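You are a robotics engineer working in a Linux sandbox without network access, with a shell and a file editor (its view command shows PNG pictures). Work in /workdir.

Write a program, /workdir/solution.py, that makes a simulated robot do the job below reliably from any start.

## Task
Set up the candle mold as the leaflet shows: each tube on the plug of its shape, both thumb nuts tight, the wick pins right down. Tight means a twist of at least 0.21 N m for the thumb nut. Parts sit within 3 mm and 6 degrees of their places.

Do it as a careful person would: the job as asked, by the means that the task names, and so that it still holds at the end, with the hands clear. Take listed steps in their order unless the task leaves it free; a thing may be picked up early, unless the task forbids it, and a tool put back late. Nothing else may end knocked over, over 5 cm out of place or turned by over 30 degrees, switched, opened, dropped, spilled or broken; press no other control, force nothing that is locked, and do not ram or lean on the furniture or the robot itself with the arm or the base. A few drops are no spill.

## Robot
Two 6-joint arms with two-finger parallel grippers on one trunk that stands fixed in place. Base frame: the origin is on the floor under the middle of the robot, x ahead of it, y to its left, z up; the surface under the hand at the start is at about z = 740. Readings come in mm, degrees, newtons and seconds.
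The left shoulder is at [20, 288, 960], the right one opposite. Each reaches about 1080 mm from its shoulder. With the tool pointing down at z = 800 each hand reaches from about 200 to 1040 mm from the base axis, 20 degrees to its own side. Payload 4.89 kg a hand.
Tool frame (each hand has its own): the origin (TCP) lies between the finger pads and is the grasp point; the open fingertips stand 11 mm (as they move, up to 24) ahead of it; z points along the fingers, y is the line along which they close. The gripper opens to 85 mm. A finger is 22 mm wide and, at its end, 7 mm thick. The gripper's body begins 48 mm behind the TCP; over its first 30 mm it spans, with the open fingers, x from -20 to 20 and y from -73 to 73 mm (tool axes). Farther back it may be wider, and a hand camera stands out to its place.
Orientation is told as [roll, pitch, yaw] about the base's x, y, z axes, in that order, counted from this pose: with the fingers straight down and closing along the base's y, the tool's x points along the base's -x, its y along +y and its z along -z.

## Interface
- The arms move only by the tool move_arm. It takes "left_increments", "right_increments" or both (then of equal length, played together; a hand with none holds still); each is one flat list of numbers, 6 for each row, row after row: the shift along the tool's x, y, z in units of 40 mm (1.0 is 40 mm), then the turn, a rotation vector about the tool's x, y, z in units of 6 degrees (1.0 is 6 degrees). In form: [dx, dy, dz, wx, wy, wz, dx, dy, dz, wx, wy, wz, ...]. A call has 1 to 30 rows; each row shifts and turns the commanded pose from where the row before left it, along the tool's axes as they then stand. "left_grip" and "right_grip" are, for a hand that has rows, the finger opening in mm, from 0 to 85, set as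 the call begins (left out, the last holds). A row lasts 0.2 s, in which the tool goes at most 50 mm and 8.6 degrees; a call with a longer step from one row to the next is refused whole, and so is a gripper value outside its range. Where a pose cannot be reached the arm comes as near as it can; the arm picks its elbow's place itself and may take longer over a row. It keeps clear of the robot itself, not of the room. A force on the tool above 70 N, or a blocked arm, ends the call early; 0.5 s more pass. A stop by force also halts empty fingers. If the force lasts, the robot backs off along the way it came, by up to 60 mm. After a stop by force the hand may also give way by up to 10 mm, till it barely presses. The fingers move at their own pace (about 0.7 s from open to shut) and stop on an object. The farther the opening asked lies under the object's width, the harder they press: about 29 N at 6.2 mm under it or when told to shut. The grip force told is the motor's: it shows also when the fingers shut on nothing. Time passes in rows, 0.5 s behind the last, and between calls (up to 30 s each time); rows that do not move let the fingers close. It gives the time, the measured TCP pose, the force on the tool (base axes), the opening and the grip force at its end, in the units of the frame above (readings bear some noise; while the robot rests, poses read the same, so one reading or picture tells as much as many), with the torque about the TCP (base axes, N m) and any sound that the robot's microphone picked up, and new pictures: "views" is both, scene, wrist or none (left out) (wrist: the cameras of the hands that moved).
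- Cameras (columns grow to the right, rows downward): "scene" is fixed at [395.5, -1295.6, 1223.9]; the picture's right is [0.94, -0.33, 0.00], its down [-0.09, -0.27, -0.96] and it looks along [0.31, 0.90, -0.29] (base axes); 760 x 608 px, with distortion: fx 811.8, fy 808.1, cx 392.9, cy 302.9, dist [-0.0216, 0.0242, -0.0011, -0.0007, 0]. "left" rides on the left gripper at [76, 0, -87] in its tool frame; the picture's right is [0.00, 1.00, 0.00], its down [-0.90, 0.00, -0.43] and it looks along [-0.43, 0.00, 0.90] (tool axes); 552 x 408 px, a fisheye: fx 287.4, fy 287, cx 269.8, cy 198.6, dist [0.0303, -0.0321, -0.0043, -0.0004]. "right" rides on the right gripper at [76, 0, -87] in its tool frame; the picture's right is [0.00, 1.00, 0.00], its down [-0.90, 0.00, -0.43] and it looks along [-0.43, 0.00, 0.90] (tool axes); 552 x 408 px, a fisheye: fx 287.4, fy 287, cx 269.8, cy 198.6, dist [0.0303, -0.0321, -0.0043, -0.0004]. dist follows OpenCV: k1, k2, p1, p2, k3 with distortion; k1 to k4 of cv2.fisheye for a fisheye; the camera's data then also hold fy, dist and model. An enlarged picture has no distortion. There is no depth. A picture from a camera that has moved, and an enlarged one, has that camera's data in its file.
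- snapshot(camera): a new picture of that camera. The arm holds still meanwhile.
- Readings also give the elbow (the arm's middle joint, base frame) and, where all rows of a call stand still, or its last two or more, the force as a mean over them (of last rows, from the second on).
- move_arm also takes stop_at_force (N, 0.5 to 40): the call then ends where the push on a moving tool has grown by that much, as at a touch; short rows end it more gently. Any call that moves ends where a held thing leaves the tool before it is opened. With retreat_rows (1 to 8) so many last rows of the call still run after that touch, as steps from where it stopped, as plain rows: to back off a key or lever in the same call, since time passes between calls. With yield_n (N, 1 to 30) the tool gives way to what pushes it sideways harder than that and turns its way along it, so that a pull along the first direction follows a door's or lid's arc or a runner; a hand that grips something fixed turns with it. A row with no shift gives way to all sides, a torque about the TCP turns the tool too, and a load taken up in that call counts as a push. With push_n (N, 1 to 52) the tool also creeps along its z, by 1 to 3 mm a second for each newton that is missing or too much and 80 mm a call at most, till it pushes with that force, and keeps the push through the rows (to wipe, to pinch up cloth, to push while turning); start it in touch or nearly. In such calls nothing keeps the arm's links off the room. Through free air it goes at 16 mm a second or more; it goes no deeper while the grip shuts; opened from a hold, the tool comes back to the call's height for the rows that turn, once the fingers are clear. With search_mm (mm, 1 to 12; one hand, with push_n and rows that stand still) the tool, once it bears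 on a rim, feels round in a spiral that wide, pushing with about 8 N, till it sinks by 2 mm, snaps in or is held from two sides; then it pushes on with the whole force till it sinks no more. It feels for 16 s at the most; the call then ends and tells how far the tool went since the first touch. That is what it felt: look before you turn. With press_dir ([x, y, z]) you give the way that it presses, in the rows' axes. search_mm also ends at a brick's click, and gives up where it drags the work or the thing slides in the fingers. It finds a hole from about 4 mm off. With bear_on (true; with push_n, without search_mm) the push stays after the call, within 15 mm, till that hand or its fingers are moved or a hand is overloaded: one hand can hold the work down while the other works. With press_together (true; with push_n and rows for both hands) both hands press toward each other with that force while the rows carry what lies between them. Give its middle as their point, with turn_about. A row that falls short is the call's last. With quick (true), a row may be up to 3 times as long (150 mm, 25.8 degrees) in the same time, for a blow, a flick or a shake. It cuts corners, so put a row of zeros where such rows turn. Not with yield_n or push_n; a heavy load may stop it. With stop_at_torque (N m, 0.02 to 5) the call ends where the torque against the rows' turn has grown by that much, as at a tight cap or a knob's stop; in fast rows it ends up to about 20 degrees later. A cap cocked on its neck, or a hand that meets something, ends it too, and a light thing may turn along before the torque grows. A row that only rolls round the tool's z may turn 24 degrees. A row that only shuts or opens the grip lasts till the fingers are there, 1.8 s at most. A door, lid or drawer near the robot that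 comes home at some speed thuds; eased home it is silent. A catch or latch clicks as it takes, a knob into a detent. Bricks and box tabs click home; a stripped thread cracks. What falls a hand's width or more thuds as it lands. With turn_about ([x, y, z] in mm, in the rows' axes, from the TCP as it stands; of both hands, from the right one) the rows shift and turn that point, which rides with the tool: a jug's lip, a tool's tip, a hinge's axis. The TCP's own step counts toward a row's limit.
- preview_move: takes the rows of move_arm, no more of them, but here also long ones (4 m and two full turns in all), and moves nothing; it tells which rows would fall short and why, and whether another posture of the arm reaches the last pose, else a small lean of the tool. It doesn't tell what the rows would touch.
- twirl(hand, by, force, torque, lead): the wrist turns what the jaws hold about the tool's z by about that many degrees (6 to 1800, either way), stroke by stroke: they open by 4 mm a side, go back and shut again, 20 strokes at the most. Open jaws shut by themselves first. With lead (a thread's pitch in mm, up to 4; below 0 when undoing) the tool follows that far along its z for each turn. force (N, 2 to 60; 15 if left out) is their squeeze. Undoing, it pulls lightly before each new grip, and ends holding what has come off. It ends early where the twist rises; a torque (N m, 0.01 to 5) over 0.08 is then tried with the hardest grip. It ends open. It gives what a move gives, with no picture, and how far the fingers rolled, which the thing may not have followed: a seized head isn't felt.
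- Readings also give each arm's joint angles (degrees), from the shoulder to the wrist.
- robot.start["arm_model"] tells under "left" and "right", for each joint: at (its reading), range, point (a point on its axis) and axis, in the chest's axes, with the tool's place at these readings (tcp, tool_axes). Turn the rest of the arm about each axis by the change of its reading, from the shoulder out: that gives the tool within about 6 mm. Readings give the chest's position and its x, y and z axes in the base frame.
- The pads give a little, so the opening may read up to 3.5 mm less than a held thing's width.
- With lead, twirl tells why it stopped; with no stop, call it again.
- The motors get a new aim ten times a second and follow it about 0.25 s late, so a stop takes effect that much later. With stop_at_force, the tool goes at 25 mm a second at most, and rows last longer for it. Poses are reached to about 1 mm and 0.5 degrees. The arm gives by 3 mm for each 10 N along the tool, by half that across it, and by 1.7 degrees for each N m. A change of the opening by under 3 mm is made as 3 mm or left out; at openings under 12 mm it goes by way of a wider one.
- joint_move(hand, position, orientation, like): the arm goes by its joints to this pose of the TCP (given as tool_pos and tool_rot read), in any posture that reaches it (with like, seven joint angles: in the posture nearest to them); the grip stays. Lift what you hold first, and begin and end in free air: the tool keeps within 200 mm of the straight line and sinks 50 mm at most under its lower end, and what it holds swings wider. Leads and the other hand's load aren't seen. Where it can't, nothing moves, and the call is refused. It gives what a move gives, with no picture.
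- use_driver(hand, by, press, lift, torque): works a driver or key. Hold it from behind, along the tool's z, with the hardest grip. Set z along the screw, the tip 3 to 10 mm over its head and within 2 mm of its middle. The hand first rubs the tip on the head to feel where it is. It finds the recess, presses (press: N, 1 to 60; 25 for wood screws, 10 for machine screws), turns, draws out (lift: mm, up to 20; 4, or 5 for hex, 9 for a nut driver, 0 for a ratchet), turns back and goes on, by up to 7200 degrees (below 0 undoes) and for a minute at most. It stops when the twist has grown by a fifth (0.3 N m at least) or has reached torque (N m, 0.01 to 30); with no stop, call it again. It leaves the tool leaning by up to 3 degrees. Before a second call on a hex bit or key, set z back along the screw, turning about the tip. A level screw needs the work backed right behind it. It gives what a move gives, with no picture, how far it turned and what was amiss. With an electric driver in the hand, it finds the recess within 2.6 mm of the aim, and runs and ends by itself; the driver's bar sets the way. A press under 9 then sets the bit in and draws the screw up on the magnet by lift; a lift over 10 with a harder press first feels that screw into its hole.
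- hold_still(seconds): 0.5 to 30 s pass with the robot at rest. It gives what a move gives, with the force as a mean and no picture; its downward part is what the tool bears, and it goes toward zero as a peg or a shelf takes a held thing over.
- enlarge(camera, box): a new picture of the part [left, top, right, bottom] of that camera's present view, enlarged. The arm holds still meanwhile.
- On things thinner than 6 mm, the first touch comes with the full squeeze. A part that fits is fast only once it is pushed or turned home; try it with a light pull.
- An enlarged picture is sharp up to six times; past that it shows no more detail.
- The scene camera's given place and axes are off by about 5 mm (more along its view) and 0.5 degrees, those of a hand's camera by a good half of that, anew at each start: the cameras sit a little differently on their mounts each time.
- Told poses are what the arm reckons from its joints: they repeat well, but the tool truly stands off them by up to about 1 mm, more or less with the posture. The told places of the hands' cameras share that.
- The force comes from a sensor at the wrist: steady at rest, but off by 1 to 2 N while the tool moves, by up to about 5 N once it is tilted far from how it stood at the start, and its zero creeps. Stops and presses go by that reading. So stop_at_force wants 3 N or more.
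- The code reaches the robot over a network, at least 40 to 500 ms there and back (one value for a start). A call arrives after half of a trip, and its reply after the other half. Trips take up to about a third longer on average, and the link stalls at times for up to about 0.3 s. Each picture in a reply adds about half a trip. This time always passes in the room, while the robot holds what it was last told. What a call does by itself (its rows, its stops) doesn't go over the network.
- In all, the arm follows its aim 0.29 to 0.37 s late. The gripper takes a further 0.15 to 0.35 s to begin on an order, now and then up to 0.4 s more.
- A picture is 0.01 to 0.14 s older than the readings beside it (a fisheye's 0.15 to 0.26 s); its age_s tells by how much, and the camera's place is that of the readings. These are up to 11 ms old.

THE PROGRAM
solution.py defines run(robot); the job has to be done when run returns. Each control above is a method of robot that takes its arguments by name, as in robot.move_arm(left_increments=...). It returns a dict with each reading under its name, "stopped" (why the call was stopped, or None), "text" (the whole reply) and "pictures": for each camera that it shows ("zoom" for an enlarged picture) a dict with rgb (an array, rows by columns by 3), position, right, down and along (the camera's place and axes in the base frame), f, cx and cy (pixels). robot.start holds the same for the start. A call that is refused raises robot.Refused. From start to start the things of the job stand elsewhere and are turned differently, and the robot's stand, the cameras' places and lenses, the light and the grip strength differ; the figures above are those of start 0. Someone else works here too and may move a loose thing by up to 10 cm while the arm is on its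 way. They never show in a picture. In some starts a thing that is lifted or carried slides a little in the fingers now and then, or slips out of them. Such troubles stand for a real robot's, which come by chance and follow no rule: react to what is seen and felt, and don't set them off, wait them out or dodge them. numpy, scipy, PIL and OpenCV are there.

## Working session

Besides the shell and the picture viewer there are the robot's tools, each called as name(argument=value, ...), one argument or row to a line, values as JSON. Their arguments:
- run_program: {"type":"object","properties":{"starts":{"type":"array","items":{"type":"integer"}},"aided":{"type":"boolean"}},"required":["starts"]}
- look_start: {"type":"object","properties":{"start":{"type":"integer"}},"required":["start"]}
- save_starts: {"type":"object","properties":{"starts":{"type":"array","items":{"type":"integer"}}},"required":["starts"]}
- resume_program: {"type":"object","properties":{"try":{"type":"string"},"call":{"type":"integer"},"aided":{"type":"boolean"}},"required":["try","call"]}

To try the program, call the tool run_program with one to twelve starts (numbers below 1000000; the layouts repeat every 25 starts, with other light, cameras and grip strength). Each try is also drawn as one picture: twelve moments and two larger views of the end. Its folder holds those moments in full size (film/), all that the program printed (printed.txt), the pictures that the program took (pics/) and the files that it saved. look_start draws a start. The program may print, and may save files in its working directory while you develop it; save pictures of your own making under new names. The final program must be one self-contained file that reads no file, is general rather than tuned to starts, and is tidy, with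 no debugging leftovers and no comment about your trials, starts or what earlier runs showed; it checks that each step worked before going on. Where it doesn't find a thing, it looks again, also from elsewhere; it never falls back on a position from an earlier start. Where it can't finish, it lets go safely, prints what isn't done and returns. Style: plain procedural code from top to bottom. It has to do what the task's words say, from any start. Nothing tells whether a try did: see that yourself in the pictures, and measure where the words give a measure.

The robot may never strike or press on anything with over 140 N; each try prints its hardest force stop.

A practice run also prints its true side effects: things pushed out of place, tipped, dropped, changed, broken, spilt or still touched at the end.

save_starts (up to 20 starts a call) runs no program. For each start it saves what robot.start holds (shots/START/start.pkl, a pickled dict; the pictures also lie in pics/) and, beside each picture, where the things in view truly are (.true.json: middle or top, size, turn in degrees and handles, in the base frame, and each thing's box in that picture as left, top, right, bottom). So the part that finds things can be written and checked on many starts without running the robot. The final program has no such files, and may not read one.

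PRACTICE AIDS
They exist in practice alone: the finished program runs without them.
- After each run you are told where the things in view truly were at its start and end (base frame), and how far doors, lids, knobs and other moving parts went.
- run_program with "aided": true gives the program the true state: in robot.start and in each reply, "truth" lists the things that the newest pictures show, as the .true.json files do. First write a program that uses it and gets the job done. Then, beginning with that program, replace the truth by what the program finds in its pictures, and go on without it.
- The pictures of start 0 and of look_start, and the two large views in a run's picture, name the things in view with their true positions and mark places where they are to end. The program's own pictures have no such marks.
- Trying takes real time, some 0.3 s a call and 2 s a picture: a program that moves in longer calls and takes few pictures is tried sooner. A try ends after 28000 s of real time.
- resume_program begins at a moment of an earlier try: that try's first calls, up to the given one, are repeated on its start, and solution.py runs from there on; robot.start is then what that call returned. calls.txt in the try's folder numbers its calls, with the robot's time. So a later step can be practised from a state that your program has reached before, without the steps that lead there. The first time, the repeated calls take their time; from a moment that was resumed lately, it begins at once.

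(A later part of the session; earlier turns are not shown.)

```bash
cd /workdir && cat src/50_arm.py src/60_look.py
```

```text
# ---------------------------------------------------------------- moving the arms

state = SimpleNamespace()


class Trouble(Exception):
    """A step went otherwise than planned."""


def call(control, **arguments):
    reply = getattr(state.robot, control)(**arguments)
    state.readings.update(reply)
    return reply


def play(hand, rows, **options):
    """Play rows of shifts (mm) and turns (degrees), and tell why the arm stopped short, if it did."""
    for first in range(0, len(rows), 30):
        options[f"{hand}_increments"] = (np.array(rows[first:first + 30]) / (40, 40, 40, 6, 6, 6)).ravel().tolist()
        stopped = call("move_arm", **options)["stopped"]
        if stopped:
            return stopped
    return None


def tool_of(hand):
    pose = frame(state.readings[f"{hand}_tool_pos"])
    pose[:3, :3] = Rotation.from_euler("xyz", state.readings[f"{hand}_tool_rot"], degrees=True).as_matrix()
    return pose @ frame(turn=(0, 180, 0))


def gap_of(hand):
    return state.readings[f"{hand}_finger_gap"]


def posture(hand, tool):
    """The arm at a tool pose: the reach it has to spare, the angle of its last joint, points along its wrist."""
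    side = 1 if hand == "left" else -1
    shoulder = np.array([60, 420 * side, 960])
    wrist = apply(tool, (0, 0, -242)) - shoulder
    radius = max(np.hypot(*wrist[:2]), 140)
    heading = np.arctan2(wrist[1], wrist[0]) + side * np.arcsin(134 / radius)
    across = np.array([-np.sin(heading), np.cos(heading), 0])
    outward = unit(np.cross(tool[:3, 2], across))
    links = wrist + np.array([(0, 0), (-100, 0), (-100, 67 * side), (-100, 134 * side)]) @ (outward, across)
    return SimpleNamespace(spare=817 - norm(links[-1]), wrist=links + shoulder,
                           last_joint=np.degrees(np.arctan2(outward @ tool[:3, 1], -outward @ tool[:3, 0])))


def reachable(hand, tool, spare=4):
    if tool[2, 2] > -0.45:
        return False
    arm = posture(hand, tool)
    return arm.spare > spare and abs(arm.last_joint) < 168


def path_between(hand, start, goal, step, turn):
    """Evenly spaced tool poses along a straight line, spinning the way round that the last joint allows."""
    ends = []
    for pose in (start, goal):
        axis = np.cross(UP, -pose[:3, 2])
        lean = unit(axis) * np.degrees(np.arctan2(norm(axis), -pose[2, 2]))
        ends.append(np.concatenate([pose[:3, 3], lean, [yaw_of(frame(turn=-lean) @ pose) + 180]]))
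    change = ends[1] - ends[0]
    wrist_turn = posture(hand, goal).last_joint - posture(hand, start).last_joint
    change[6] = wrap(change[6] + wrist_turn) - wrist_turn
    count = int(np.ceil(max(norm(change[:3]) / step, (norm(change[3:6]) + abs(change[6])) / turn, 1)))
    stages = [ends[0] + change * i / count for i in range(count + 1)]
    return [frame(stage[:3], stage[3:6]) @ pointing_down(0, 0, 0, stage[6]) for stage in stages]


def move(hand, *goals, step=40, turn=8, rest=0, grip=None, **options):
    """Take the tool through these poses, and tell why it stopped short, if it did."""
    poses = [tool_of(hand)]
    for goal in goals:
        poses += path_between(hand, poses[-1], goal, step, turn)[1:]
    changes = [inv(before) @ after for before, after in zip(poses, poses[1:])]
    if grip is not None:
        options[f"{hand}_grip"] = float(grip)
    return play(hand, [[*change[:3, 3], *turn_of(change)] for change in changes] + [[0] * 6] * rest, **options)


def snapshot(hand):
    picture = state.robot.snapshot(camera=hand)["pictures"][hand]
    return make_view(picture, tool_of(hand), gap_of(hand), state.mount[hand])


def lens_view(hand, tool, gap):
    """What the hand camera would take in from a tool pose; its image is not a new one."""
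    view = SimpleNamespace(**vars(state.lens[hand]))
    view.camera = tool @ state.mount[hand] @ inv(view.tool) @ view.camera
    view.tool, view.screens = tool, gripper_blocks(tool, gap)
    return view


def close_view(hand, points, margin=8.0, screens=()):
    """An enlarged picture of those points that are in sight, with a margin in mm round them."""
    view = lens_view(hand, tool_of(hand), gap_of(hand))
    points = points[in_sight(view, points, 2, screens)]
    if not len(points):
        return snapshot(hand)
    pixels, size = project(view, points), np.array(view.image.shape[1::-1])
    border = margin * view.focal[0] / norm(points - view.camera[:3, 3], axis=1).min()
    side = np.clip(np.ptp(pixels, axis=0).max() + 2 * border, 92, 300)
    corner = np.clip((pixels.min(axis=0) + pixels.max(axis=0) - side) / 2, 0, size - side)
    picture = state.robot.enlarge(camera=hand, box=[int(v) for v in (*corner, *corner + side)])["pictures"]["zoom"]
    return make_view(picture, tool_of(hand), gap_of(hand), state.mount[hand])


def load_blocks(hand, tool):
    """The blocks of the part in this hand, if there is one, at a tool pose."""
    part = state.held[hand]
    return solids(part.kind, tool @ part.in_hand) if part else []


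def outward_of(hand, tool):
    """The level direction in which the arm stretches to a tool pose."""
    return unit(tool[:3, 3] * (1, 1, 0) - (60, 420 if hand == "left" else -420, 0))


def leaned(hand, tool, lean):
    """The tool pose with its wrist leaned toward the arm, which lets it reach farther."""
    return frame(tool[:3, 3], np.cross(outward_of(hand, tool), UP) * lean) @ frame(-tool[:3, 3]) @ tool


def aloft(hand, tool):
    """The pose above a tool pose at which hand and load clear everything; it leans if need be."""
    for lean in range(0, 35, 4):
        pose = leaned(hand, tool, lean)
        lowest = bottom_of(gripper_blocks(pose, 0) + load_blocks(hand, pose))
        pose = raised(pose, max(0, TABLE + STUD_TOP + (28 if state.held[hand] else 18) - lowest))
        if posture(hand, pose).spare > 4:
            break
    return pose


def travel(hand, goal, grip=None):
    """Go up, across and down to a pose, feeling for obstacles on the way down; a short step is made straight."""
    other = HANDS[hand == "right"]
    if tool_of(other)[0, 3] > 450:
        park(other)
    above, stopped = aloft(hand, goal), None
    near = norm((goal - tool_of(hand))[:2, 3]) < 12 and norm(turn_of(inv(goal) @ tool_of(hand))) < 10
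    if not near:
        stopped = move(hand, aloft(hand, tool_of(hand)), above, step=25, rest=1, grip=grip)
    if not stopped and (near or norm(above - goal) > 0.01):
        stopped = move(hand, goal, step=10, turn=3, rest=1, grip=grip, stop_at_force=8)
    if stopped:
        raise Trouble(stopped)


def park(hand):
    move(hand, aloft(hand, tool_of(hand)), pointing_down(400, 480 if hand == "left" else -480, 1080))


def set_gap(hand, gap):
    move(hand, grip=gap, rest=1)


def settle(hand, goal, probes):
    """Bring the probes (tool frame) right over their places; the arm only takes steps of 1 mm and 0.5 degrees."""
    for attempt in range(10):
        tool = tool_of(hand)
        miss = apply(goal, probes) - apply(tool, probes)
        askew = abs(turn_of(goal @ inv(tool))).max() > 0.3 + 0.03 * attempt
        if not askew and norm(miss[:, :2], axis=1).max() < 0.4 + 0.05 * attempt and abs(miss[:, 2]).max() < 2:
            return
        stopped = move(hand, goal if askew else frame(miss.mean(axis=0)) @ tool, step=10, turn=3, stop_at_force=8)
        if stopped:
            raise Trouble(stopped)


def lower(hand, height, force):
    """Go straight down till the TCP is at a height or the hand feels a push, and tell how far it fell short."""
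    tool = tool_of(hand)
    move(hand, raised(tool, height - tool[2, 3]), step=10, stop_at_force=force)
    return tool_of(hand)[2, 3] - height


def lift(hand, height):
    stopped = move(hand, raised(tool_of(hand), height), step=8)
    if stopped:
        raise Trouble(stopped)


# ---------------------------------------------------------------- looking for parts and measuring them

STATIONS = (("right", 660, -480, 0), ("right", 660, -150, 0), ("right", 850, -450, 150), ("right", 840, -130, 165),
            ("left", 660, 170, 0), ("left", 845, 150, -165))
LEAST_SHARE = {"base": 0.45, "seal": 0.33, "bar": 0.45, "nut": 0.45, "pin": 0.35, **dict.fromkeys(TUBES, 0.44)}


def edge_points(kind, pose, eye):
    return apply(pose, outline(kind, apply(inv(pose), eye))[0])


def shown(view, kind, pose):
    """The share of a part's outline that a view takes in."""
    return in_sight(view, edge_points(kind, pose, view.camera[:3, 3]), 6).mean()


def best_views(views, kind, pose):
    """Up to three views that show a part well, the fullest and nearest first."""
    def merit(view):
        return shown(view, kind, pose) ** 3 / norm(view.camera[:3, 3] - pose[:3, 3]) ** 2
    views = sorted(views, key=merit, reverse=True)
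    return [view for view in views[:3] if merit(view) >= 0.45 * merit(views[0])]


def stack_blocks(base_pose):
    """The blocks of the parts on the mold, for any pose of the base."""
    shift = base_pose @ inv(state.base.pose)
    return [block for part in state.parts if part.where == "mold" for block in solids(part.kind, shift @ part.pose)]


def middle_of(kind, pose):
    """A part's frame, shifted to the middle of the zone where it is gripped."""
    return pose @ frame((0, 0, np.mean(GRIP_ZONE[kind]) if kind in GRIP_ZONE else 0))


def slack_of(kind, pose):
    """How far a rough pose of a part may be off, along and about the part's axes."""
    if kind in ("seal", "bar", "base"):
        return {"seal": (12, 8, 8, 6, 4, 3), "bar": (14, 8, 5, 2, 4, 3), "base": (10, 10, 3, 0.5, 0.5, 3)}[kind]
    spin = 10 if SIDES.get(kind) else 0.01
    if lean_of(pose) > 45:
        return (5, 2, 6, 10 if kind == "pin" else 2, 10, spin / 5)
    if pose[2, 3] > TABLE + 20:
        return (6, 6, 5, 4, 4, spin)
    return (6, 6, 2, 1.5, 1.5, spin) if kind == "pin" else (6, 6, 2, 0.4, 0.4, spin)


def recognise(views, kind, groups):
    """Of each group of guesses, the one that fits the pictures best; the best match of all comes first."""
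    found = []
    for guesses in groups:
        chosen = best_views(views, kind, guesses[0])
        screens = stack_blocks(guesses[0]) if kind == "base" else ()

        def refit(pose, among):
            return fit(kind, pose, among, slack_of(kind, pose), 10, middle_of(kind, pose), screens)

        match = max((refit(guess, chosen[:1]) for guess in guesses), key=lambda match: match.support)
        chosen = best_views(views, kind, match.pose)
        if kind == "pin" and fallen(match.pose):
            match = refit(match.pose, chosen)
        match.share = np.mean([fit(kind, match.pose, [view], (5, 5, 4, 1, 0.5, 1), 8, screens=screens).share for view in chosen])
        found.append(match)
    return sorted(found, key=lambda match: -match.share)


def within_reach(hand, tool, spare=8):
    """The tool pose, drawn toward the arm as far as is needed to reach it."""
    while posture(hand, tool).spare < spare:
        tool = frame(outward_of(hand, tool) * -5) @ tool
    return tool


def survey():
    """Pictures of the whole work area; each survey looks from other places than the one before."""
    shift = frame(((0, 0, 0), (-50, 60, 30), (30, -70, 0), (-110, -40, 60))[state.surveys % 4])
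    state.surveys += 1
    views = {hand: [] for hand in HANDS}
    for hand, x, y, yaw in STATIONS:
        station = within_reach(hand, shift @ pointing_down(x, y, 1050, yaw))
        travel(hand, station, grip=None if state.held[hand] else 85)
        views[hand].append(snapshot(hand))
        views[hand][-1].screens += load_blocks(hand, tool_of(hand))
    return views


def calibrate(hand):
    """Find where the camera truly sits on the hand, by looking at the base while the hand turns and shifts."""
    centre = within_reach(hand, pointing_down(*state.base.pose[:2, 3], 1000))
    straight = centre @ frame(turn=(0, 0, -posture(hand, centre).last_joint))
    views = []
    for turn, shift in ((-115, 0), (115, 0), (0, 0), (0, 100)):
        travel(hand, straight @ frame((shift, 0, 0), (0, 0, turn)))
        views.append(close_view(hand, edge_points("base", state.base.pose, tool_of(hand)[:3, 3]), 15))
    match = fit("base", level(state.base.pose), views, (8, 8, 0.05, 0.3, 0.3, 1.5), 12, mount_slack=(3, 3, 3, 0.4, 0.4, 0.4))
    if match.share < 0.5:
        raise Trouble("the base is not where it was seen")
    state.mount[hand] = match.mount @ state.mount[hand]
    state.base.pose = match.pose


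def screens_for(hand, tool, target):
    """What may hide a part from the hand camera: the load and the other parts."""
    blocks = load_blocks(hand, tool)
    for part in state.parts:
        if part.where == "mold" and (target.where != "mold" or part.order > target.order):
            blocks += solids(part.kind, part.pose)
    return [(pose, half + 1) for pose, half in blocks]


def shift_mold(shift):
    for part in (state.base, *state.parts):
        if part.where == "mold":
            part.pose = shift @ part.pose


def viewpoint(hand, kind, pose, near, probes, target):
    """The tool pose, turned like `near` and not far from it, whose picture pins down some points of a part best."""
    def doubt(tool):
        view = lens_view(hand, tool, gap_of(hand))
        eye = view.camera[:3, 3]
        points, tangent = outline(kind, apply(inv(pose), eye))[:2]
        points, tangent = apply(pose, points), tangent @ pose[:3, :3].T
        seen = in_sight(view, points, 12, screens_for(hand, tool, target))
        edges = SimpleNamespace(points=points[seen], across=unit(np.cross(points - eye, tangent))[seen])
        terms = motion_terms(edges, pose) * (1000 / norm(edges.points - eye, axis=1))[:, None]
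        spread = inv(terms.T @ terms + 0.01 * np.eye(6))
        ends = SimpleNamespace(points=np.repeat(probes, 3, axis=0), across=np.tile(np.eye(3), (len(probes), 1)))
        levers = motion_terms(ends, pose)
        return np.sqrt(np.trace(levers @ spread @ levers.T) / len(probes)) + 0.001 * norm(tool - near)
    options = [frame(pose[:3, :3] @ (x, y, z)) @ aloft(hand, near)
               for x in (-80, -40, 0, 40, 80) for y in (-70, -35, 0, 35, 70) for z in (0, 50)]
    return min((tool for tool in options if reachable(hand, tool)), key=doubt, default=aloft(hand, near))


def look_at(hand, kind, guesses, margin=8.0, screens=()):
    """An enlarged picture that takes in a part at any of these poses."""
    eye = lens_view(hand, tool_of(hand), 0).camera[:3, 3]
    return close_view(hand, np.vstack([edge_points(kind, guess, eye) for guess in guesses]), margin, screens)


def best_fit(kind, guesses, views, slack=None, reach=8, about=None, screens=()):
    """Fit a part to close pictures, beginning with each of the guesses till one leads to a clear match."""
    look = "bar over mold" if kind == "bar" and guesses[0][2, 3] > TABLE + 60 else kind
    matches = []
    for guess in guesses:
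        doubt, pivot = (slack, about) if slack else (slack_of(kind, guess), middle_of(kind, guess))
        matches += [fit(look, guess, views, np.multiply(doubt, scale), reach * scale, pivot, screens)
                    for scale in (1.0, 0.5)]
        if max(match.share for match in matches) > 0.75:
            break
    return max(matches, key=lambda match: match.share)


def measure(hand, kind, guesses, slack, reach, about=None, screens=(), margin=8.0):
    return best_fit(kind, guesses, [look_at(hand, kind, guesses, margin, screens)], slack, reach, about, screens)


def stances(kind, pose):
    """The ways in which a part may truly lie that seems to be at a pose."""
    middle = middle_of(kind, pose)
    if kind in ("seal", "bar"):
        return [pose, level(pose), raised(level(pose), REST_HEIGHT)]
    if kind == "nut":
        return [pose, *nut_stances(frame(middle[:3, 3] - UP * np.interp(pose[2, 2], (-1, 0, 1), (6, 14, 10))))]
    if kind == "pin" and fallen(pose):
        return [raised(middle @ frame(turn=(pitch, 0, 0)) @ inv(middle) @ pose, height)
                for height in (0, -6, 6) for pitch in (0, -10, 10)]
    return [pose]


def measure_loose(hand, part, hover):
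    """Measure a part before it is taken: from just above, or from two sides if it has fallen or was missed."""
    kind, guesses = part.kind, stances(part.kind, part.pose)
    middle, views, places = middle_of(kind, part.pose)[:3, 3], [], [hover]
    if fallen(part.pose) or part.failed:
        centre = apply(solids(kind, part.pose)[0][0], (0, 0, 0))
        above = pointing_down(*centre, np.degrees(np.arctan2(-hover[0, 1], hover[1, 1])))
        places = [within_reach(hand, aloft(hand, above @ frame((-30, side, 0)))) for side in (-35, 35)]
    for place in places:
        travel(hand, place, grip=WIDTH[kind] + 25)
        screens = screens_for(hand, place, part)
        views.append(look_at(hand, kind, guesses, screens=screens))
    match = best_fit(kind, guesses, views, screens=screens)
    if match.share < (0.4 if len(views) == 1 else 0.33):
        part.where = "lost"
        state.misses.append(middle)
        raise Trouble(f"the {NAMES[kind]} is not where it was seen")
    part.pose = match.pose


def measure_target(hand, target, near, probes):
    """Measure the base, or the bar on it, from close to the tool pose that will work on it."""
    shift_mold(level(state.base.pose) @ inv(state.base.pose))
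    travel(hand, viewpoint(hand, target.kind, target.pose, near, probes, target))
    match = measure(hand, target.kind, [target.pose], (4, 4, 0.5, 0.15, 0.15, 1.5), 8,
                    screens=screens_for(hand, tool_of(hand), target))
    if match.share < 0.4:
        state.stale = True
        raise Trouble(f"the {NAMES[target.kind]} is not where it was seen")
    shift_mold(match.pose @ inv(target.pose))


def measure_load(hand):
    """Measure how the part sits in the fingers; it may have slid down or tipped in them."""
    part, tool = state.held[hand], tool_of(hand)
    squashed = np.diag([1, gap_of(hand) / WIDTH["seal"] if part.kind == "seal" else 1, 1, 1])
    floor, top = GRIP_ZONE[part.kind]
    guesses = [raised(tool @ frame(turn=(0, tip, 0)), -slide) @ part.in_hand @ squashed
               for tip in (0, -5, 5) for slide in np.arange(0, top - floor, 5)]
    kind = "whole pin" if part.kind == "pin" else part.kind
    match = measure(hand, kind, guesses, (3, 1, 3, 3, 3, 1), 6, about=tool)
    if match.share < 0.3:
        raise Trouble(f"the {NAMES[part.kind]} is not in the fingers as it should be")
    part.in_hand = inv(tool) @ match.pose @ inv(squashed)


def find_base(views):
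    matches = recognise(views, "base", upright_guesses(views, "base") + [[state.base.pose]] * bool(state.calibrated))
    if not matches or matches[0].share < LEAST_SHARE["base"]:
        raise Trouble("the base is not to be seen")
    pose = matches[0].pose
    flip = pose[:3, 0] @ state.base.pose[:3, 0] < 0
    shift_mold(level(pose @ frame(turn=(0, 0, 180 * flip))) @ inv(state.base.pose))


def find_loose_parts(views):
    """Give each loose part the best match of its kind that no other part explains."""
    loose, ranked = [part for part in state.parts if part.where in ("table", "lost")], []
    for kind in dict.fromkeys(part.kind for part in loose):
        groups, alike = upright_guesses(views, kind), [part for part in loose if part.kind == kind]
        if state.surveys > 1 and any(part.where == "lost" or fallen(part.pose) for part in alike):
            groups += fallen_guesses(views, kind) + [[part.pose] for part in alike]
        for match in recognise(views, kind, groups):
            middle = middle_of(kind, match.pose)[:3, 3]
            if match.share > LEAST_SHARE[kind]:
                ranked.append((match.share - sum(0.15 for miss in state.misses if norm(miss - middle) < 12),
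                               kind, match.pose, middle))
    for part in loose:
        part.where = "lost"
    for _, kind, pose, middle in sorted(ranked, key=lambda entry: -entry[0]):
        wanted = [part for part in loose if part.kind == kind and part.where == "lost"]
        known = [block for part in state.parts if part.where in ("table", "mold") for block in solids(part.kind, part.pose)]
        if wanted and all(distance_to(block, middle) > 1 for block in known):
            wanted[0].pose, wanted[0].where = pose, "table"


def find_parts():
    """Survey the table and bring the places of the base and of all loose parts up to date."""
    views = survey()
    find_base(views["right"] + views["left"])
    for hand in reversed(HANDS):
        if hand not in state.calibrated:
            calibrate(hand)
            state.calibrated.add(hand)
            views[hand] = [remounted(view, state.mount[hand]) for view in views[hand]]
    find_loose_parts(views["right"] + views["left"])
    state.spots = free_spots(views["right"] + views["left"])
    state.pin_holes = state.pin_holes or [part.pose for part in state.parts if part.kind == "pin"
                                          and part.where == "table" and not fallen(part.pose)]
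    state.stale = False
```

```bash
cd /workdir && cat src/80_job.py
```

```text
# ---------------------------------------------------------------- taking parts and putting them in place

def holds(hand, part):
    squeezing = state.readings[f"{hand}_grasp_force"] > 1.5
    return squeezing and abs(gap_of(hand) - part.width) < (9 if part.kind == "seal" else 3.5)


def plan_grip(part, hands):
    plan = choose_grip(part, hands)
    if np.isinf(plan.cost):
        part.where = "lost"
        raise Trouble(f"the {NAMES[part.kind]} is out of reach")
    return plan


def take(part):
    """Measure a part, close the fingers on it, lift it and look how it sits in them."""
    plan, seemed = plan_grip(part, HANDS), part.pose
    measure_loose(plan.hand, part, raised(part.pose @ plan.grip, 55))
    if fallen(seemed) or fallen(part.pose):
        plan = plan_grip(part, [plan.hand])
    hand, grip, width = plan.hand, plan.grip, plan.width
    part.width = width
    tool = part.pose @ grip
    part.failed.append(grip)
    travel(hand, raised(tool, 38), grip=opening(width))
    blocked = lower(hand, tool[2, 3], 5) > 2.5
    if not blocked:
        # The rubber seal would be squashed out of shape by the full squeeze.
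        set_gap(hand, width - 7 if part.kind == "seal" else 0)
    if blocked or not holds(hand, part):
        set_gap(hand, opening(width))
        raise Trouble(f"the fingers did not close on the {NAMES[part.kind]}")
    part.in_hand, part.hand, part.where, part.tries, part.failed = inv(grip), hand, "hand", 0, []
    if part.kind in TUBES and slant_of(part.in_hand) > 90:
        other_end_up = frame((0, 0, TUBE_HEIGHT), (180, 0, 0))
        part.pose, part.in_hand = part.pose @ other_end_up, part.in_hand @ other_end_up
    state.held[hand] = part
    lift(hand, 50)
    travel(hand, aloft(hand, tool_of(hand)))
    measure_load(hand)


def release(hand):
    state.held[hand] = None
    set_gap(hand, opening(gap_of(hand)))
    lift(hand, 40)


def lay_down(part):
    """Set the held part on the table, on a free spot or back where it came from, and let go once it rests."""
    hand = part.hand
    tool = choose_spot(part) if may_be_laid(part.kind, part.in_hand) else part.pose @ inv(part.in_hand)
    travel(hand, raised(tool, 25))
    lower(hand, tool[2, 3] - 8, 4)
    part.pose, part.where = tool_of(hand) @ part.in_hand, "table"
    release(hand)


def wiggle(hand, radius, twist):
    """Circle and twist the load under a light push, so that it drops past the edge on which it has caught."""
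    centre = tool_of(hand)
    goals = [frame(centre[:3, 3] + radius * np.array([np.cos(phase), np.sin(phase), 0]),
                   (0, 0, twist * np.sin(2 * phase))) @ frame(-centre[:3, 3]) @ centre
             for phase in np.linspace(0, 2 * np.pi, 25)[1:]]
    move(hand, *goals, centre, push_n=4, press_dir=(-centre[2, :3]).tolist())


def feed_down(hand, height):
    """Lower the load till the TCP is at a height, and tell whether it got there."""
    part = state.held[hand]
    kind, short = part.kind, np.inf
    for radius in (0.8, 0.8, 1.4, 2.0, None):
        # A pin's point may need a firmer push to slide into the hole in the rubber.
        short = lower(hand, height - 3, 12 if kind == "pin" and short < 8 else 5) - 3
        if not holds(hand, part):
            part.pose = raised(tool_of(hand) @ part.in_hand, -short)
            raise Trouble(f"the {NAMES[kind]} left the fingers")
        if short < (2 if kind in ("bar", "pin") else 4.5):
            return True
        if radius:
            wiggle(hand, radius, 0.9 if kind in ("seal", "bar") else 0)
    return False


def put(part, spin):
    """Lower the held part onto its place and let go of it there."""
    hand, kind = part.hand, part.kind
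    probes = np.array([(-STUD_X, 0, 0), (STUD_X, 0, 0)] if kind in ("seal", "bar") else [(0, 0, 0)], float)

    def tool_at(height):
        return place_of(part, spin, height) @ inv(part.in_hand)

    hover = ENTRY[kind] + 8
    target = next(other for other in state.parts if other.kind == "bar") if kind == "pin" else state.base
    measure_target(hand, target, tool_at(hover), apply(place_of(part, spin, hover), probes))
    # A pin's point is only seen well beside the dark bar.
    aside = unit(tool_at(hover)[:3, 0] * (-1, -1, 0)) * (28 if kind == "pin" else 0)
    travel(hand, within_reach(hand, frame(aside) @ tool_at(hover + 25 * (kind in TUBES)), 3))
    measure_load(hand)
    settle(hand, tool_at(hover), apply(part.in_hand, probes))
    if not feed_down(hand, tool_at(SEAT[kind])[2, 3]):
        move(hand, tool_at(hover), step=8, turn=3)
        raise Trouble(f"the {NAMES[kind]} did not go down")
    part.pose, part.where = place_of(part, spin, SEAT[kind]), "mold"
    release(hand)


def inspect(part):
    """Look whether a part that was let go sits in its place."""
    hand = part.hand
    slack = (1, 1, 5, 0.5, 0.5, 0.01) if part.kind in ("pin", "nut") else (2, 2, 4, 3, 2, 2)
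    match = measure(hand, part.kind, [part.pose], slack, 6, screens=screens_for(hand, tool_of(hand), part))
    offset = inv(part.pose) @ match.pose
    if match.share < 0.35:
        part.where = "lost"
    elif norm(offset[:3, 3]) > 3 or lean_of(offset) > (1.5 if part.kind in ("seal", "bar") else 4):
        part.pose, part.where = match.pose, "table"
    if part.where != "mold":
        raise Trouble(f"the {NAMES[part.kind]} does not sit in its place")


def recover():
    """After a trouble: note what has left the fingers, and lift the hands clear."""
    for hand in HANDS:
        part = state.held[hand]
        if part and not holds(hand, part):
            part.where, state.held[hand] = "lost", None
        if not state.held[hand] and state.readings[f"{hand}_grasp_force"] > 1.5:
            set_gap(hand, opening(gap_of(hand)))
        move(hand, aloft(hand, tool_of(hand)), step=10, turn=3)


def persist(step, *arguments):
    """Do a step; after a trouble get clear, look again where need be, and try anew."""
    for attempts_left in reversed(range(12)):
        try:
            if state.stale:
                find_parts()
            return step(*arguments)
        except Trouble:
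            if not attempts_left:
                raise
            recover()


def next_part(parts):
    """Of one step's parts, the first that is not yet in place; one that is hemmed in waits for the others."""
    waiting = [part for part in parts if part.where != "mold"]
    for part in waiting:
        if part.where == "hand":
            return part
    if any(part.where == "lost" for part in waiting):
        find_parts()
    seen = [part for part in waiting if part.where == "table"]
    if not seen:
        raise Trouble(f"a {NAMES[waiting[0].kind]} is not to be seen")
    return next((part for part in seen if choose_grip(part).cost < COLLISION), seen[0])


def install(parts):
    """Bring one more part to its place; one that has fallen over is first turned up again, grip by grip."""
    part = next_part(parts)
    for _ in range(4):
        if part.where == "table":
            take(part)
        spin = placing(part.hand, part, part.in_hand)[1]
        part.tries += 1
        if spin is not None and part.tries <= 3:
            put(part, spin)
            return inspect(part)
        lay_down(part)
    raise Trouble(f"the {NAMES[part.kind]} cannot be brought to its place")


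# ---------------------------------------------------------------- the thumb nuts

PITCH, NUT_SEAT = 1.25, SEAT["bar"] + BAR_HEIGHT
SNUG, TIGHT_ENOUGH, TIGHT = 0.12, 0.235, 0.32


def swing(hand, grip, angle, step, **options):
    """Turn the hand clockwise about the axis of the nut that it holds by this grip."""
    nut, before = inv(grip), tool_of(hand)
    if lean_of(grip) > 1:
        options["turn_about"], step = nut[:3, 3].tolist(), min(step, 8)
    count = int(np.ceil(abs(angle) / step))
    stopped = play(hand, [[0, 0, 0, *nut[:3, 2].round(6) * -angle / count]] * count, **options)
    if stopped and "torque" not in stopped:
        raise Trouble(stopped)
    return (turn_of(before @ inv(tool_of(hand)))[2] + 20) % 360 - 20, bool(stopped)


def twist_on(hand, nut):
    """The wrist's torque reading about a nut's axis."""
    lever = (tool_of(hand)[:3, 3] - nut.pose[:3, 3]) / 1000
    return state.readings[f"{hand}_torque"][2] + np.cross(lever, state.readings[f"{hand}_contact_force"])[2]


def measure_nut(hand, nut):
    """Measure a nut on its stud, and tell how far it is from the bar."""
    match = measure(hand, "nut", [nut.pose], (3, 3, 3, 0.3, 0.3, 0.01), 5, margin=10)
    if match.share < 0.4:
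        state.stale = True
        raise Trouble("a nut is not where it was seen")
    nut.pose = match.pose
    return nut.pose[2, 3] - state.base.pose[2, 3] - NUT_SEAT


def approach_nut(nut):
    hand, grip, stroke = choose_swing(nut)
    travel(hand, aloft(hand, standing(*nut.pose[:3, 3]) @ grip), grip=WIDTH["nut"] + PLAY)
    return hand, grip, stroke


def grasp_nut(hand, grip, nut):
    """Close the fingers on a nut, and tell the torque reading from just before."""
    start = standing(*nut.pose[:3, 3]) @ grip
    if tool_of(hand)[2, 3] > start[2, 3] + 8:
        move(hand, raised(start, 22), step=10, turn=3)
    settle(hand, start, inv(grip)[None, :3, 3])
    idle = twist_on(hand, nut)
    set_gap(hand, 0)
    if not holds(hand, nut):
        raise Trouble("the fingers did not close on a nut")
    return idle


def run_down(nut, clearance):
    """Screw a nut down till it is that near the bar, or snug on it."""
    hand, grip, stroke = approach_nut(nut)
    for _ in range(int(3000 / stroke) + 4):
        left_over = measure_nut(hand, nut)
        if clearance and left_over < clearance + 0.4:
            return lift(hand, 25)
        grasp_nut(hand, grip, nut)
        angle = min(stroke, (left_over - clearance) / PITCH * 360) if clearance else stroke
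        angle, resisted = swing(hand, grip, angle, 24, yield_n=3, stop_at_torque=SNUG)
        set_gap(hand, WIDTH["nut"] + 9)
        if resisted and left_over - angle / 360 * PITCH < 2:
            return lift(hand, 25)
        swing(hand, grip, -angle, 24)
    raise Trouble("a nut does not come down")


def tighten(nut):
    """Turn a nut on in short steps till it stands the full twist, or the fingers slip on it once it is tight enough."""
    hand, grip, stroke = approach_nut(nut)
    peak, step = 0.0, 13.0
    for _ in range(int(1000 / stroke) + 2):
        measure_nut(hand, nut)
        idle, angle, done = grasp_nut(hand, grip, nut), 0.0, False
        while not done and angle < stroke - 5:
            step = min(step, stroke - angle)
            swing(hand, grip, step, 16, yield_n=3)
            twist = twist_on(hand, nut) - idle
            angle, peak = angle + step, max(peak, twist)
            done = twist > TIGHT or (peak > TIGHT_ENOUGH and twist < peak - 0.15)
            step = np.clip((TIGHT_ENOUGH - peak) * 400, 13, 47)
        set_gap(hand, WIDTH["nut"] + 9)
        if done:
            return lift(hand, 25)
        swing(hand, grip, -angle, 24)
    raise Trouble("a nut does not get tight")


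def clamp(first, second):
    """Bring the nuts down and tighten them by turns, so that the bar stays level."""
    persist(run_down, first, 2)
    persist(run_down, second, 0)
    for nut in (first, second, first):
        persist(tighten, nut)


# ---------------------------------------------------------------- the job

def begin(robot):
    state.robot, state.readings = robot, dict(robot.start)
    state.mount = {hand: np.eye(4) for hand in HANDS}
    state.held = dict.fromkeys(HANDS)
    state.lens = {hand: make_view(robot.start["pictures"][hand], tool_of(hand), 85, np.eye(4)) for hand in HANDS}
    state.calibrated, state.surveys, state.stale = set(), 0, True
    state.spots, state.pin_holes, state.misses = [], [], []
    state.base = SimpleNamespace(kind="base", order=0, where="mold", pose=np.eye(4))
    places = [("seal", 0), *((tube, 0) for tube in TUBES), ("bar", 0), ("nut", -STUD_X), ("nut", STUD_X),
              *(("pin", x) for x in PLUG_X.values())]
    state.parts = [SimpleNamespace(kind=kind, order=order, slot=slot, where="lost", pose=np.eye(4), failed=[],
                                   width=WIDTH[kind])
                   for order, (kind, slot) in enumerate(places, 1)]


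def let_go():
    """Put down whatever is still held, and take both hands clear of the work."""
    for hand in HANDS:
        try:
            recover()
            if state.held[hand]:
                lay_down(state.held[hand])
        except (Trouble, state.robot.Refused) as trouble:
            print(f"Could not put down what the {hand} hand holds: {trouble}")
    for hand in HANDS:
        park(hand)


def run(robot):
    begin(robot)
    seal, tubes, bar, nuts, pins = ([part for part in state.parts if part.kind in kinds]
                                    for kinds in (["seal"], TUBES, ["bar"], ["nut"], ["pin"]))
    tight = False
    try:
        for parts in (seal, tubes, bar, nuts):
            for _ in parts:
                persist(install, parts)
        clamp(*nuts)
        tight = True
        for _ in pins:
            persist(install, pins)
        print("The mold is set up.")
    except (Trouble, robot.Refused) as trouble:
        missing = ", ".join(NAMES[part.kind] for part in state.parts if part.where != "mold") or "nothing"
        print(f"Stopped: {trouble}. Not in place: {missing}. The thumb nuts are {'' if tight else 'not '}tight.")
    let_go()
```

```bash
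cd /workdir && cat src/70_plan.py && cat dev/dbg.py dev/e1.py dev/build.py dev/lg.sh dev/ed.py && ls dev runs | head -100
```

```text
# ---------------------------------------------------------------- choosing grips

SEAT = {"seal": BASE_TOP, "bar": BASE_TOP + SEAL_PLATE + TUBE_HEIGHT, "nut": 118.0,
        "pin": BASE_TOP + SEAL_PLATE + TUBE_HEIGHT + BAR_HEIGHT + PIN_HEAD - PIN_LENGTH,
        **dict.fromkeys(TUBES, BASE_TOP + SEAL_PLATE)}
ENTRY = {"seal": STUD_TOP, "bar": STUD_TOP, "nut": STUD_TOP, "pin": SEAT["bar"] + BAR_HEIGHT,
         **dict.fromkeys(TUBES, BASE_TOP + SEAL_TOP)}
WIDTH = {"seal": 58.0, "bar": 24.0, "nut": 29.0, "pin": 15.0, **dict.fromkeys(TUBES, 50.0)}
GRIP_ZONE = {"seal": (1.2, SEAL_PLATE), "bar": (2.5, BAR_HEIGHT), "nut": (4.5, NUT_HEIGHT),
             "pin": (PIN_LENGTH - PIN_HEAD + 3, PIN_LENGTH), **dict.fromkeys(TUBES, (45.0, TUBE_HEIGHT))}
PLAY, WRIST_RADIUS = 12.0, 55.0
DETOUR, COLLISION = 40.0, 300.0


def opening(width):
    return min(85.0, width + PLAY)


@cache
def gripper_points(gap):
    """Points on the hand's surface (tool frame) for any opening from this one down by PLAY."""
    half, tip = gap / 2, fingertip(gap - PLAY)
    slices = [((-11, 11), (half - 4, half + 7), tip), ((-11, 11), (half, half + 13.5), tip - 5),
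              ((-11, 11), (half, half + 13.5), tip - 20), ((-14, 14), (half, half + 22), tip - 36),
              ((-19, 19), (half - 10, half + 32), tip - 45), ((-20, 20), (0, max(half + 32, 62)), -48),
              ((-20, 20), (0, max(half + 32, 69)), -62), ((-57, 100), (0, 20), -80), ((-38, 38), (0, 38), -100),
              ((-60, 60), (0, 60), -185)]
    points = np.vstack([np.stack(np.meshgrid(*[np.linspace(low, high, int((high - low) / (7 if z > -70 else 14)) + 2)
                                               for low, high in (x, y)], [z]), -1).reshape(-1, 3) for x, y, z in slices])
    return np.vstack([points, points * (1, -1, 1)])


def crowding(hand, tool, width, blocks):
    """A cost that grows as the hand or the wrist comes near things, and is large where it would hit one."""
    points, wrist = apply(tool, gripper_points(opening(width))), posture(hand, tool).wrist
    cost = COLLISION * (min(points[:, 2].min(), wrist[:, 2].min() - WRIST_RADIUS) < TABLE - 2)
    for block in blocks:
        room = distance_to(block, wrist).min() - WRIST_RADIUS
        if distance_to(block, tool[:3, 3]) < 200:
            room = min(room, distance_to(block, points).min())
        cost += max(0.0, 8 - room) * 0.5 + COLLISION * (room < -1)
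    return cost


def strain(hand, tool):
    """A cost that grows as the arm nears the end of its reach or of its last joint."""
    arm = posture(hand, tool)
    return max(0, 30 - arm.spare) / 10 + abs(arm.last_joint) / 200


def obstacles(without):
    blocks = solids("base", state.base.pose) + [box(hole, (-28, -28, -6), (28, 28, 30)) for hole in state.pin_holes]
    for part in state.parts:
        if part is not without and part.where in ("table", "mold"):
            blocks += solids(part.kind, part.pose)
            if part.kind == "bar":
                blocks.append(box(part.pose, (-140, -12, TABLE - part.pose[2, 3]), (140, 12, 0)))
    return blocks


def grip_on(kind, x, spin, tilt, roll=0):
    """A tool pose in an upright part's frame, with the pads on the part's grip zone."""
    (floor, top), width = GRIP_ZONE[kind], WIDTH[kind]
    pose = pointing_down(0, 0, 0, spin) @ frame(turn=(roll, tilt, 0))
    tip_height = floor + 9 * abs(pose[2, 0]) + 0.3 * width * abs(pose[2, 1])
    middle = np.array([x, 0, min((floor + top) / 2, floor + 15)])
    pose[:3, 3] = middle + pose[:3, 2] * ((middle[2] - tip_height) / -pose[2, 2] - fingertip(width))
    return pose


def grips(kind):
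    """The ways to take an upright part: cost, the tool's pose in the part's frame, the width between the pads."""
    shifts, rolls = ((0, -20, 20, -35, 35), (0, -4, 4)) if kind in ("seal", "bar") else ((0,), (0,))
    tilts = (0, -8, -15, -22, -30) if kind == "pin" else (0, -8, 8, -15, 15, -22, 22, -30, 30)
    return [(abs(x) / 8 + abs(tilt) / 4 + 3 * abs(roll), grip_on(kind, x, spin, tilt, roll), WIDTH[kind])
            for x in shifts for tilt in tilts for roll in rolls for spin in spins(kind)]


def fallen_grips(kind, pose):
    """The ways to take a fallen part.  Fingers that lean along it by 45 degrees can turn it up; others only carry it.

    Each hold tells its cost, a point on the part's axis, the heading of the lean, how far back from the
    point and under it the fingers' lowest corner goes, and the part's width there.
    """
    top = np.degrees(np.arctan2(pose[1, 2], pose[0, 2]))
    if kind in TUBES:
        width = 58 if kind == "hex" else 50
        holds = [(29 - back, TUBE_HEIGHT / 2, top + end, back, 16, width) for back in (29, 15) for end in (0, 180)]
        holds += [(DETOUR, TUBE_HEIGHT / 2, top + side, 8, 0, TUBE_HEIGHT) for side in (-90, 90)]
    elif kind == "pin":
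        holds = [(0, PIN_LENGTH - PIN_HEAD / 2, top + end, 7, 6, WIDTH[kind]) for end in (0, 180)]
        holds += [(5, along, top + end, 7, 2 + along / 35, 4) for along in (70, 52, 35, 20) for end in (0, 180)]
    elif pose[2, 2] < -0.7:
        holds = [(0, 10, heading, 4, 4.5, WIDTH[kind]) for heading in range(0, 360, 20)]
    else:
        holds = [(0, 10, top, 7, 12, WIDTH[kind])]
    return [(cost + lean / 15 * (1 + camera_under / 90) + DETOUR * (lean < 45 and kind != "pin"),
             inv(pose) @ standing(*apply(pose, (0, 0, along)), heading)
             @ frame((np.interp(lean, (0, 45), (min(back, 11), back)), 0, -under), (0, lean, 0))
             @ pointing_down(-11, 0, fingertip(width), camera_under), width)
            for cost, along, heading, back, under, width in holds for lean in (45, 30, 15, 0) for camera_under in (0, 180)]


def spins(kind):
    """The turns about its axis that leave a part's gripped faces as they were."""
    step = {"seal": 180, "bar": 180, "hex": 60, "square": 90}.get(kind, 15)
    return range(0, 360, step)


def place_of(part, spin, height):
    """A part's pose at its place on the mold, turned by spin, with its underside at a height over the base's."""
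    x = part.slot
    if part.kind in TUBES:
        x = PLUG_X[part.kind] * np.sign(state.base.pose[:3, 0] @ state.parts[0].pose[:3, 0])
    return state.base.pose @ standing(x, 0, height, spin)


def slant_of(in_hand):
    """The angle by which a held part is off upright while the fingers point down."""
    return np.degrees(np.arccos(np.clip(-in_hand[2, 2], -1, 1)))


def may_be_laid(kind, in_hand):
    return kind in ("nut", *TUBES) or (kind == "pin" and slant_of(in_hand) > 38)


def placing(hand, part, in_hand):
    """The cost and the spin with which a hand best puts a part that it holds like this in its place.

    The spin is None where the part has to be laid on the table and taken anew.
    """
    best = (DETOUR if may_be_laid(part.kind, in_hand) else np.inf, None)
    if part.kind != "pin" and slant_of(in_hand) > 40:
        return best
    blocks = obstacles(part)
    for spin in spins(part.kind):
        seated = place_of(part, spin, SEAT[part.kind]) @ inv(in_hand)
        hover = place_of(part, spin, ENTRY[part.kind] + 12) @ inv(in_hand)
        if reachable(hand, seated) and reachable(hand, hover):
            cost = strain(hand, hover)
            if cost < best[0]:
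                best = min(best, (cost + crowding(hand, seated, WIDTH[part.kind], blocks), spin), key=lambda option: option[0])
    return best


def similar(grip, other):
    return norm(grip[:3, 3] - other[:3, 3]) < 12 and abs(grip[:3, 1] @ other[:3, 1]) > 0.9


def choose_grip(part, hands=HANDS):
    """The best way to take a part and put it in its place; its cost is infinite if there is none."""
    blocks, options = obstacles(part), []
    for cost, grip, width in fallen_grips(part.kind, part.pose) if fallen(part.pose) else grips(part.kind):
        cost += sum(15 for failed in part.failed if similar(grip, failed))
        for hand in hands:
            tool = part.pose @ grip
            if reachable(hand, tool) and reachable(hand, raised(tool, 55), 1):
                options.append(SimpleNamespace(cost=cost + strain(hand, raised(tool, 55)), hand=hand, grip=grip, width=width))
    best, known = SimpleNamespace(cost=np.inf), {}
    for option in sorted(options, key=lambda option: option.cost):
        if option.cost < best.cost:
            option.cost += crowding(option.hand, part.pose @ option.grip, option.width, blocks)
        if option.cost < best.cost:
            key = option.hand, *inv(option.grip)[:3, 2:].round(2).flat
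            if key not in known:
                known[key] = placing(option.hand, part, inv(option.grip))[0]
            option.cost += known[key]
            best = min(best, option, key=lambda option: option.cost)
    return best


def resting(part, spot):
    """The pose in which a held part can be laid on a spot: as near to upright as the hand can turn it."""
    slant, down = slant_of(part.in_hand), part.in_hand[2, :2]
    if part.kind != "pin" and not 53 < slant < 143:
        return spot if slant < 90 else nut_stances(spot)[1]
    step = 360 / SIDES[part.kind] if SIDES.get(part.kind) else 1
    spin = step * round((-90 - np.degrees(np.arctan2(down[1], down[0]))) / step)
    height, along, pitch = {"pin": (5, PIN_LENGTH / 2, -3), "nut": (14, 10, 0)}.get(part.kind, (25, TUBE_HEIGHT / 2, 0))
    return lying(spot, height, along, 0, pitch) @ standing(0, 0, 0, spin)


def choose_spot(part):
    """The tool pose that lays the held part on bare table, where it is handy for the next grip."""
    hand, blocks = part.hand, obstacles(part)

    def awkwardness(spot):
        place, room = spot
        spare = posture(hand, raised(place, 60) @ pointing_down(0, 0, 0)).spare
        return max(0, 110 - room) / 5 + max(0, 200 - spare) / 10 + norm(place[:3, 3] - state.base.pose[:3, 3]) / 50

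    options = []
    for place, _ in sorted(state.spots, key=awkwardness)[:3]:
        for yaw in range(0, 360, 30):
            tool = resting(part, place @ standing(0, 0, 0, yaw)) @ inv(part.in_hand)
            if reachable(hand, tool, 30):
                laid = SimpleNamespace(**{**vars(part), "pose": tool @ part.in_hand, "failed": []})
                options.append((strain(hand, tool) + crowding(hand, tool, part.width, blocks) + choose_grip(laid).cost, tool))
    return min(options, key=lambda option: option[0], default=(0, part.pose @ inv(part.in_hand)))[1]


def choose_swing(nut):
    """The hand, its pose at the start of a stroke (about the nut's foot) and the stroke that turn a nut best."""
    foot, blocks, options = standing(*nut.pose[:3, 3]), obstacles(nut), []
    for hand in HANDS:
        middle = posture(hand, pointing_down(*nut.pose[:3, 3])).last_joint
        for tilt in (0, -8, -15, -22, -30):
            for half in range(10, 121 if tilt else 151, 10):
                ends = [grip_on("nut", 0, middle + side * half, tilt) for side in (1, -1)]
                if not all(reachable(hand, raised(foot @ end, 12)) and crowding(hand, foot @ end, nut.width, blocks) < COLLISION
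                           for end in ends):
                    break
                options.append((half + tilt + (hand == nut.hand) - strain(hand, foot @ ends[0]), hand, ends[0], 2 * half))
    if not options:
        raise Trouble("a nut is out of reach")
    return max(options, key=lambda option: option[0])[1:]

# ================= development only
import pickle, os, time, traceback
np.set_printoptions(precision=2, suppress=True, linewidth=170)
import builtins
_log=open('log.txt','w')
def print(*a,**k): builtins.print(*a,file=_log,flush=True)
say=builtins.print
DBG = SimpleNamespace(pics=[], fits=[], n=0, calls=0)
def pr(T): return np.r_[T[:3,3], Rotation.from_matrix(T[:3,:3]).as_euler('xyz',degrees=True)].round(2)
_make_view = make_view
def make_view(picture, tool, gap, mount):
    v=_make_view(picture, tool, gap, mount); v.idx=len(DBG.pics)
    DBG.pics.append(({k:(cv2.imencode('.png',a)[1] if k=='rgb' else a) for k,a in picture.items()},tool,gap,mount.copy()))
    return v
_fit = fit
def fit(kind, guess, views, slack, reach, about=None, screens=(), mount_slack=None):
    m=_fit(kind, guess, views, slack, reach, about, screens, mount_slack)
    DBG.fits.append(dict(kind=kind,guess=guess,views=[v.idx for v in views],slack=slack,reach=reach,about=about,screens=screens,mount_slack=mount_slack,pose=m.pose,share=m.share,mount=m.mount))
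    m.no=len(DBG.fits)-1;m.idx=[v.idx for v in views];m.guess=guess
    return m
_call = call
def call(control, **a):
    r=_call(control, **a); DBG.calls+=1
    h=a.get('hand') or ('left' if 'left_increments' in a else 'right')
    if r.get('stopped') or control!='move_arm' or 'push_n' in a or (h+"_grip" in a and len(a[h+"_increments"])==6):
        print(f"    t{r['clock']:.0f} {control} {h}",{k:v for k,v in a.items() if 'incr' not in k and k!='hand'},r[h+'_tool_pos'],'F',r[h+'_contact_force'],'M',r[h+'_torque'],'gap',r[h+'_finger_gap'],r[h+'_grasp_force'],(r['stopped'] or '')[:110])
        if control!='move_arm' or 'search_mm' in a: print('      text:',' | '.join(l for l in r['text'].split('\n') if not l.startswith(('left_','right_','chest','clock')))[:500])
    return r
DBG.marks={}
class Counting:
    def __init__(s,r): s.r=r; s.start=r.start; s.Refused=r.Refused
    def __getattr__(s,n):
        def f(**k):
            DBG.n+=1; return getattr(s.r,n)(**k)
        return f
def mark(name):
    DBG.marks[DBG.n]=pickle.dumps({k:v for k,v in vars(state).items() if k not in('robot','readings','lens')})
    DBG.lens={h:dict(vars(v),image=v.image.shape) for h,v in state.lens.items()}
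    print(f'== mark {DBG.n} {name} t={state.readings["clock"]:.0f} real={time.time()-DBG.t0:.0f}')
def restore(robot,blob):
    import base64
    n,st,lens=pickle.loads(base64.b64decode(blob));DBG.n=n
    vars(state).update(pickle.loads(st));state.robot=robot;state.readings=dict(robot.start)
    state.lens={h:SimpleNamespace(**dict(v,image=np.zeros(v['image'],np.float32))) for h,v in lens.items()}
    if 'right_tool_pos' not in state.readings: call('hold_still',seconds=.5)
def dump():
    pickle.dump(dict(pics=DBG.pics,fits=DBG.fits,marks=DBG.marks,lens=getattr(DBG,'lens',None)),open('log.pkl','wb'))
def guarded(f):
    def run(robot):
        DBG.t0=time.time()
        try: f(Counting(robot))
        except Exception: print(traceback.format_exc());say(traceback.format_exc()[-150:])
        finally: dump()
    return run
class Trouble(Trouble):
    def __init__(s,t): print(f'  TROUBLE t{state.readings["clock"]:.0f} n{DBG.n}',t[:120]);say(f't{state.readings["clock"]:.0f}',t.split('hand): ')[-1].replace('the ','')[:36],end=' | '); super().__init__(t)
def _wrap(name,after=None,before=None):
    f=globals()[name]
    def g(*a,**k):
        if before: before(*a)
        r=f(*a,**k)
        if after: after(r,*a)
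        return r
    globals()[name]=g
def _rel(h): return pr(inv(state.base.pose)@tool_of(h)@state.held[h].in_hand)
_wrap('plan_grip',lambda r,p,*a:print(p.kind,'grip',round(r.cost,1),r.hand,r.width,pr(p.pose@r.grip)))
_wrap('measure_load',lambda r,h:print('  in hand',pr(state.held[h].in_hand),'gap',gap_of(h),state.readings[h+'_grasp_force']))
_wrap('feed_down',lambda r,h,z:print('  touch',r,_rel(h)),lambda h,z:print('  hover',_rel(h)))
_wrap('measure_nut',lambda r,h,n:print(f'  left {r:.2f}'))
_wrap('swing',lambda r,h,g,a,s:a>0 and print(f'  swing {a:.0f} -> {r[0]:.0f} {r[1]}',state.readings[h+'_torque'],state.readings[h+'_contact_force']))
_wrap('grasp_nut',lambda r,h,g,n:print(f'  idle {r:.2f} now {twist_on(h,n):.2f}'))
_wrap('tighten',lambda r,n:print(f'  TIGHTENED {n.slot}'))
_wrap('best_fit',lambda m,k,g,*a:print(f'    fit#{m.no} {k} pics{m.idx} share {m.share:.2f}',pr(m.pose),'d',pr(inv(g[0])@m.pose)))
_wrap('find_parts',lambda r:print('  found',' '.join(f'{p.kind}:{p.where}'+(str(pr(p.pose).round()) if fallen(p.pose) else '') for p in state.parts if p.where!='mold')))
_wrap('choose_spot',lambda r,p:(print('  spot',pr(r),pr(r@p.in_hand)),say('lay',p.kind,end=' | ')))
_wrap('install',None,lambda p:mark(p[0].kind))
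_wrap('clamp',None,lambda *a:mark('clamp'))
_run=run
def full(robot):
    if not BLOB: return _run(robot)
    global begin
    restore(robot,BLOB)
    for k in('spots','pin_holes','misses'): vars(state).setdefault(k,[])
    for p in state.parts: vars(p).setdefault('tries',0);vars(p).setdefault('width',WIDTH[p.kind])
    begin=lambda r:None
    _install=install
    globals()['install']=lambda ps:all(p.where=='mold' for p in ps) or _install(ps)
    if all(p.where=='mold' for p in state.parts if p.kind=='nut') and getattr(DBG,'skip_clamp',1): globals()['clamp']=lambda *a:None
    _run(robot)
def print(*a,**k):
    builtins.print(*a,file=_log,flush=True)
    if str(a[0]).startswith(('Stopped:','The mold','Could not')): say(*a)

run=guarded(full)
"""python3 dev/build.py [RUN:MARK] [extra files]: concatenate src/*.py (+ extras) into solution.py"""
import glob,sys,pickle,base64
a=sys.argv[1:];tail='\nBLOB=None\n' if a else ''
if a and ':' in a[0]:
    r,n=a.pop(0).split(':');L=pickle.load(open(f'/workdir/runs/{r}/log.pkl','rb'))
    tail='\nBLOB=%r\n'%base64.b64encode(pickle.dumps((int(n),L['marks'][int(n)],L['lens'])))
open('/workdir/solution.py','w').write(''.join(open(f).read() for f in sorted(glob.glob('/workdir/src/*.py'))+a)+tail)
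#!/bin/bash
# lg.sh RUN FROM-regex N-lines [skip]
awk -v p="$2" -v n=$3 -v b=${4:-0} '{L[NR]=$0} !s&&$0~p{s=NR} END{for(i=s-b;i<s-b+n;i++)print L[i]}' runs/$1/log.txt | sed "s/, 'press_dir'.*\]}/}/; s/stopped in row \([0-9]*\) (.* hand): /S\1 /; s/the force on the tool changed.*//; s/move_arm //; s/stop_at_force/saf/; s/  */ /g; s/\[ /[/g" | cut -c1-165
def edit(p,*pairs):
    s=open(p).read()
    for a,b in pairs:
        assert s.count(a)==1,(p,a,s.count(a))
        s=s.replace(a,b)
    open(p,'w').write(s)
def between(p,a,b):
    s=open(p).read();i=s.index(a);return s[i:s.index(b,i)] if b else s[i:]
dev:
C0.pkl
build.py
data.py
dbg.py
draw.py
drop.py
e1.py
e2.py
e3.py
e4.py
ed.py
fit0.py
fit1.py
fit2.py
g.py
inject.py
lg.sh
pics.py
rect.py
sheet.py
t_base.py
t_bias.py
t_cand.py
t_cover.py
t_fall.py
t_fall2.py
t_firm.py
t_flip.py
t_pin.py
t_plan.py
t_rec.py
t_refit.py
x0.py

runs:
003_start0
004_start0
005_start0
006_start0
006_start1
006_start10
006_start11
006_start2
006_start3
006_start4
006_start5
006_start6
006_start7
006_start8
006_start9
007_start13
007_start14
007_start15
007_start16
007_start17
007_start18
007_start19
007_start20
007_start21
007_start22
007_start23
007_start24
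008_start0
009_start0
010_start0
011_start0
011_start1
011_start13
011_start17
011_start2
011_start21
011_start22
011_start4
011_start5
011_start7
011_start8
011_start9
012_start0
013_start0
014_start0
015_start0
016_start0
017_start0
018_start0
019_start0
020_start0
020_start15
020_start4
020_start9
021_start0
022_start26
022_start27
022_start29
022_start33
022_start34
022_start35
022_start37
022_start40
022_start42
```

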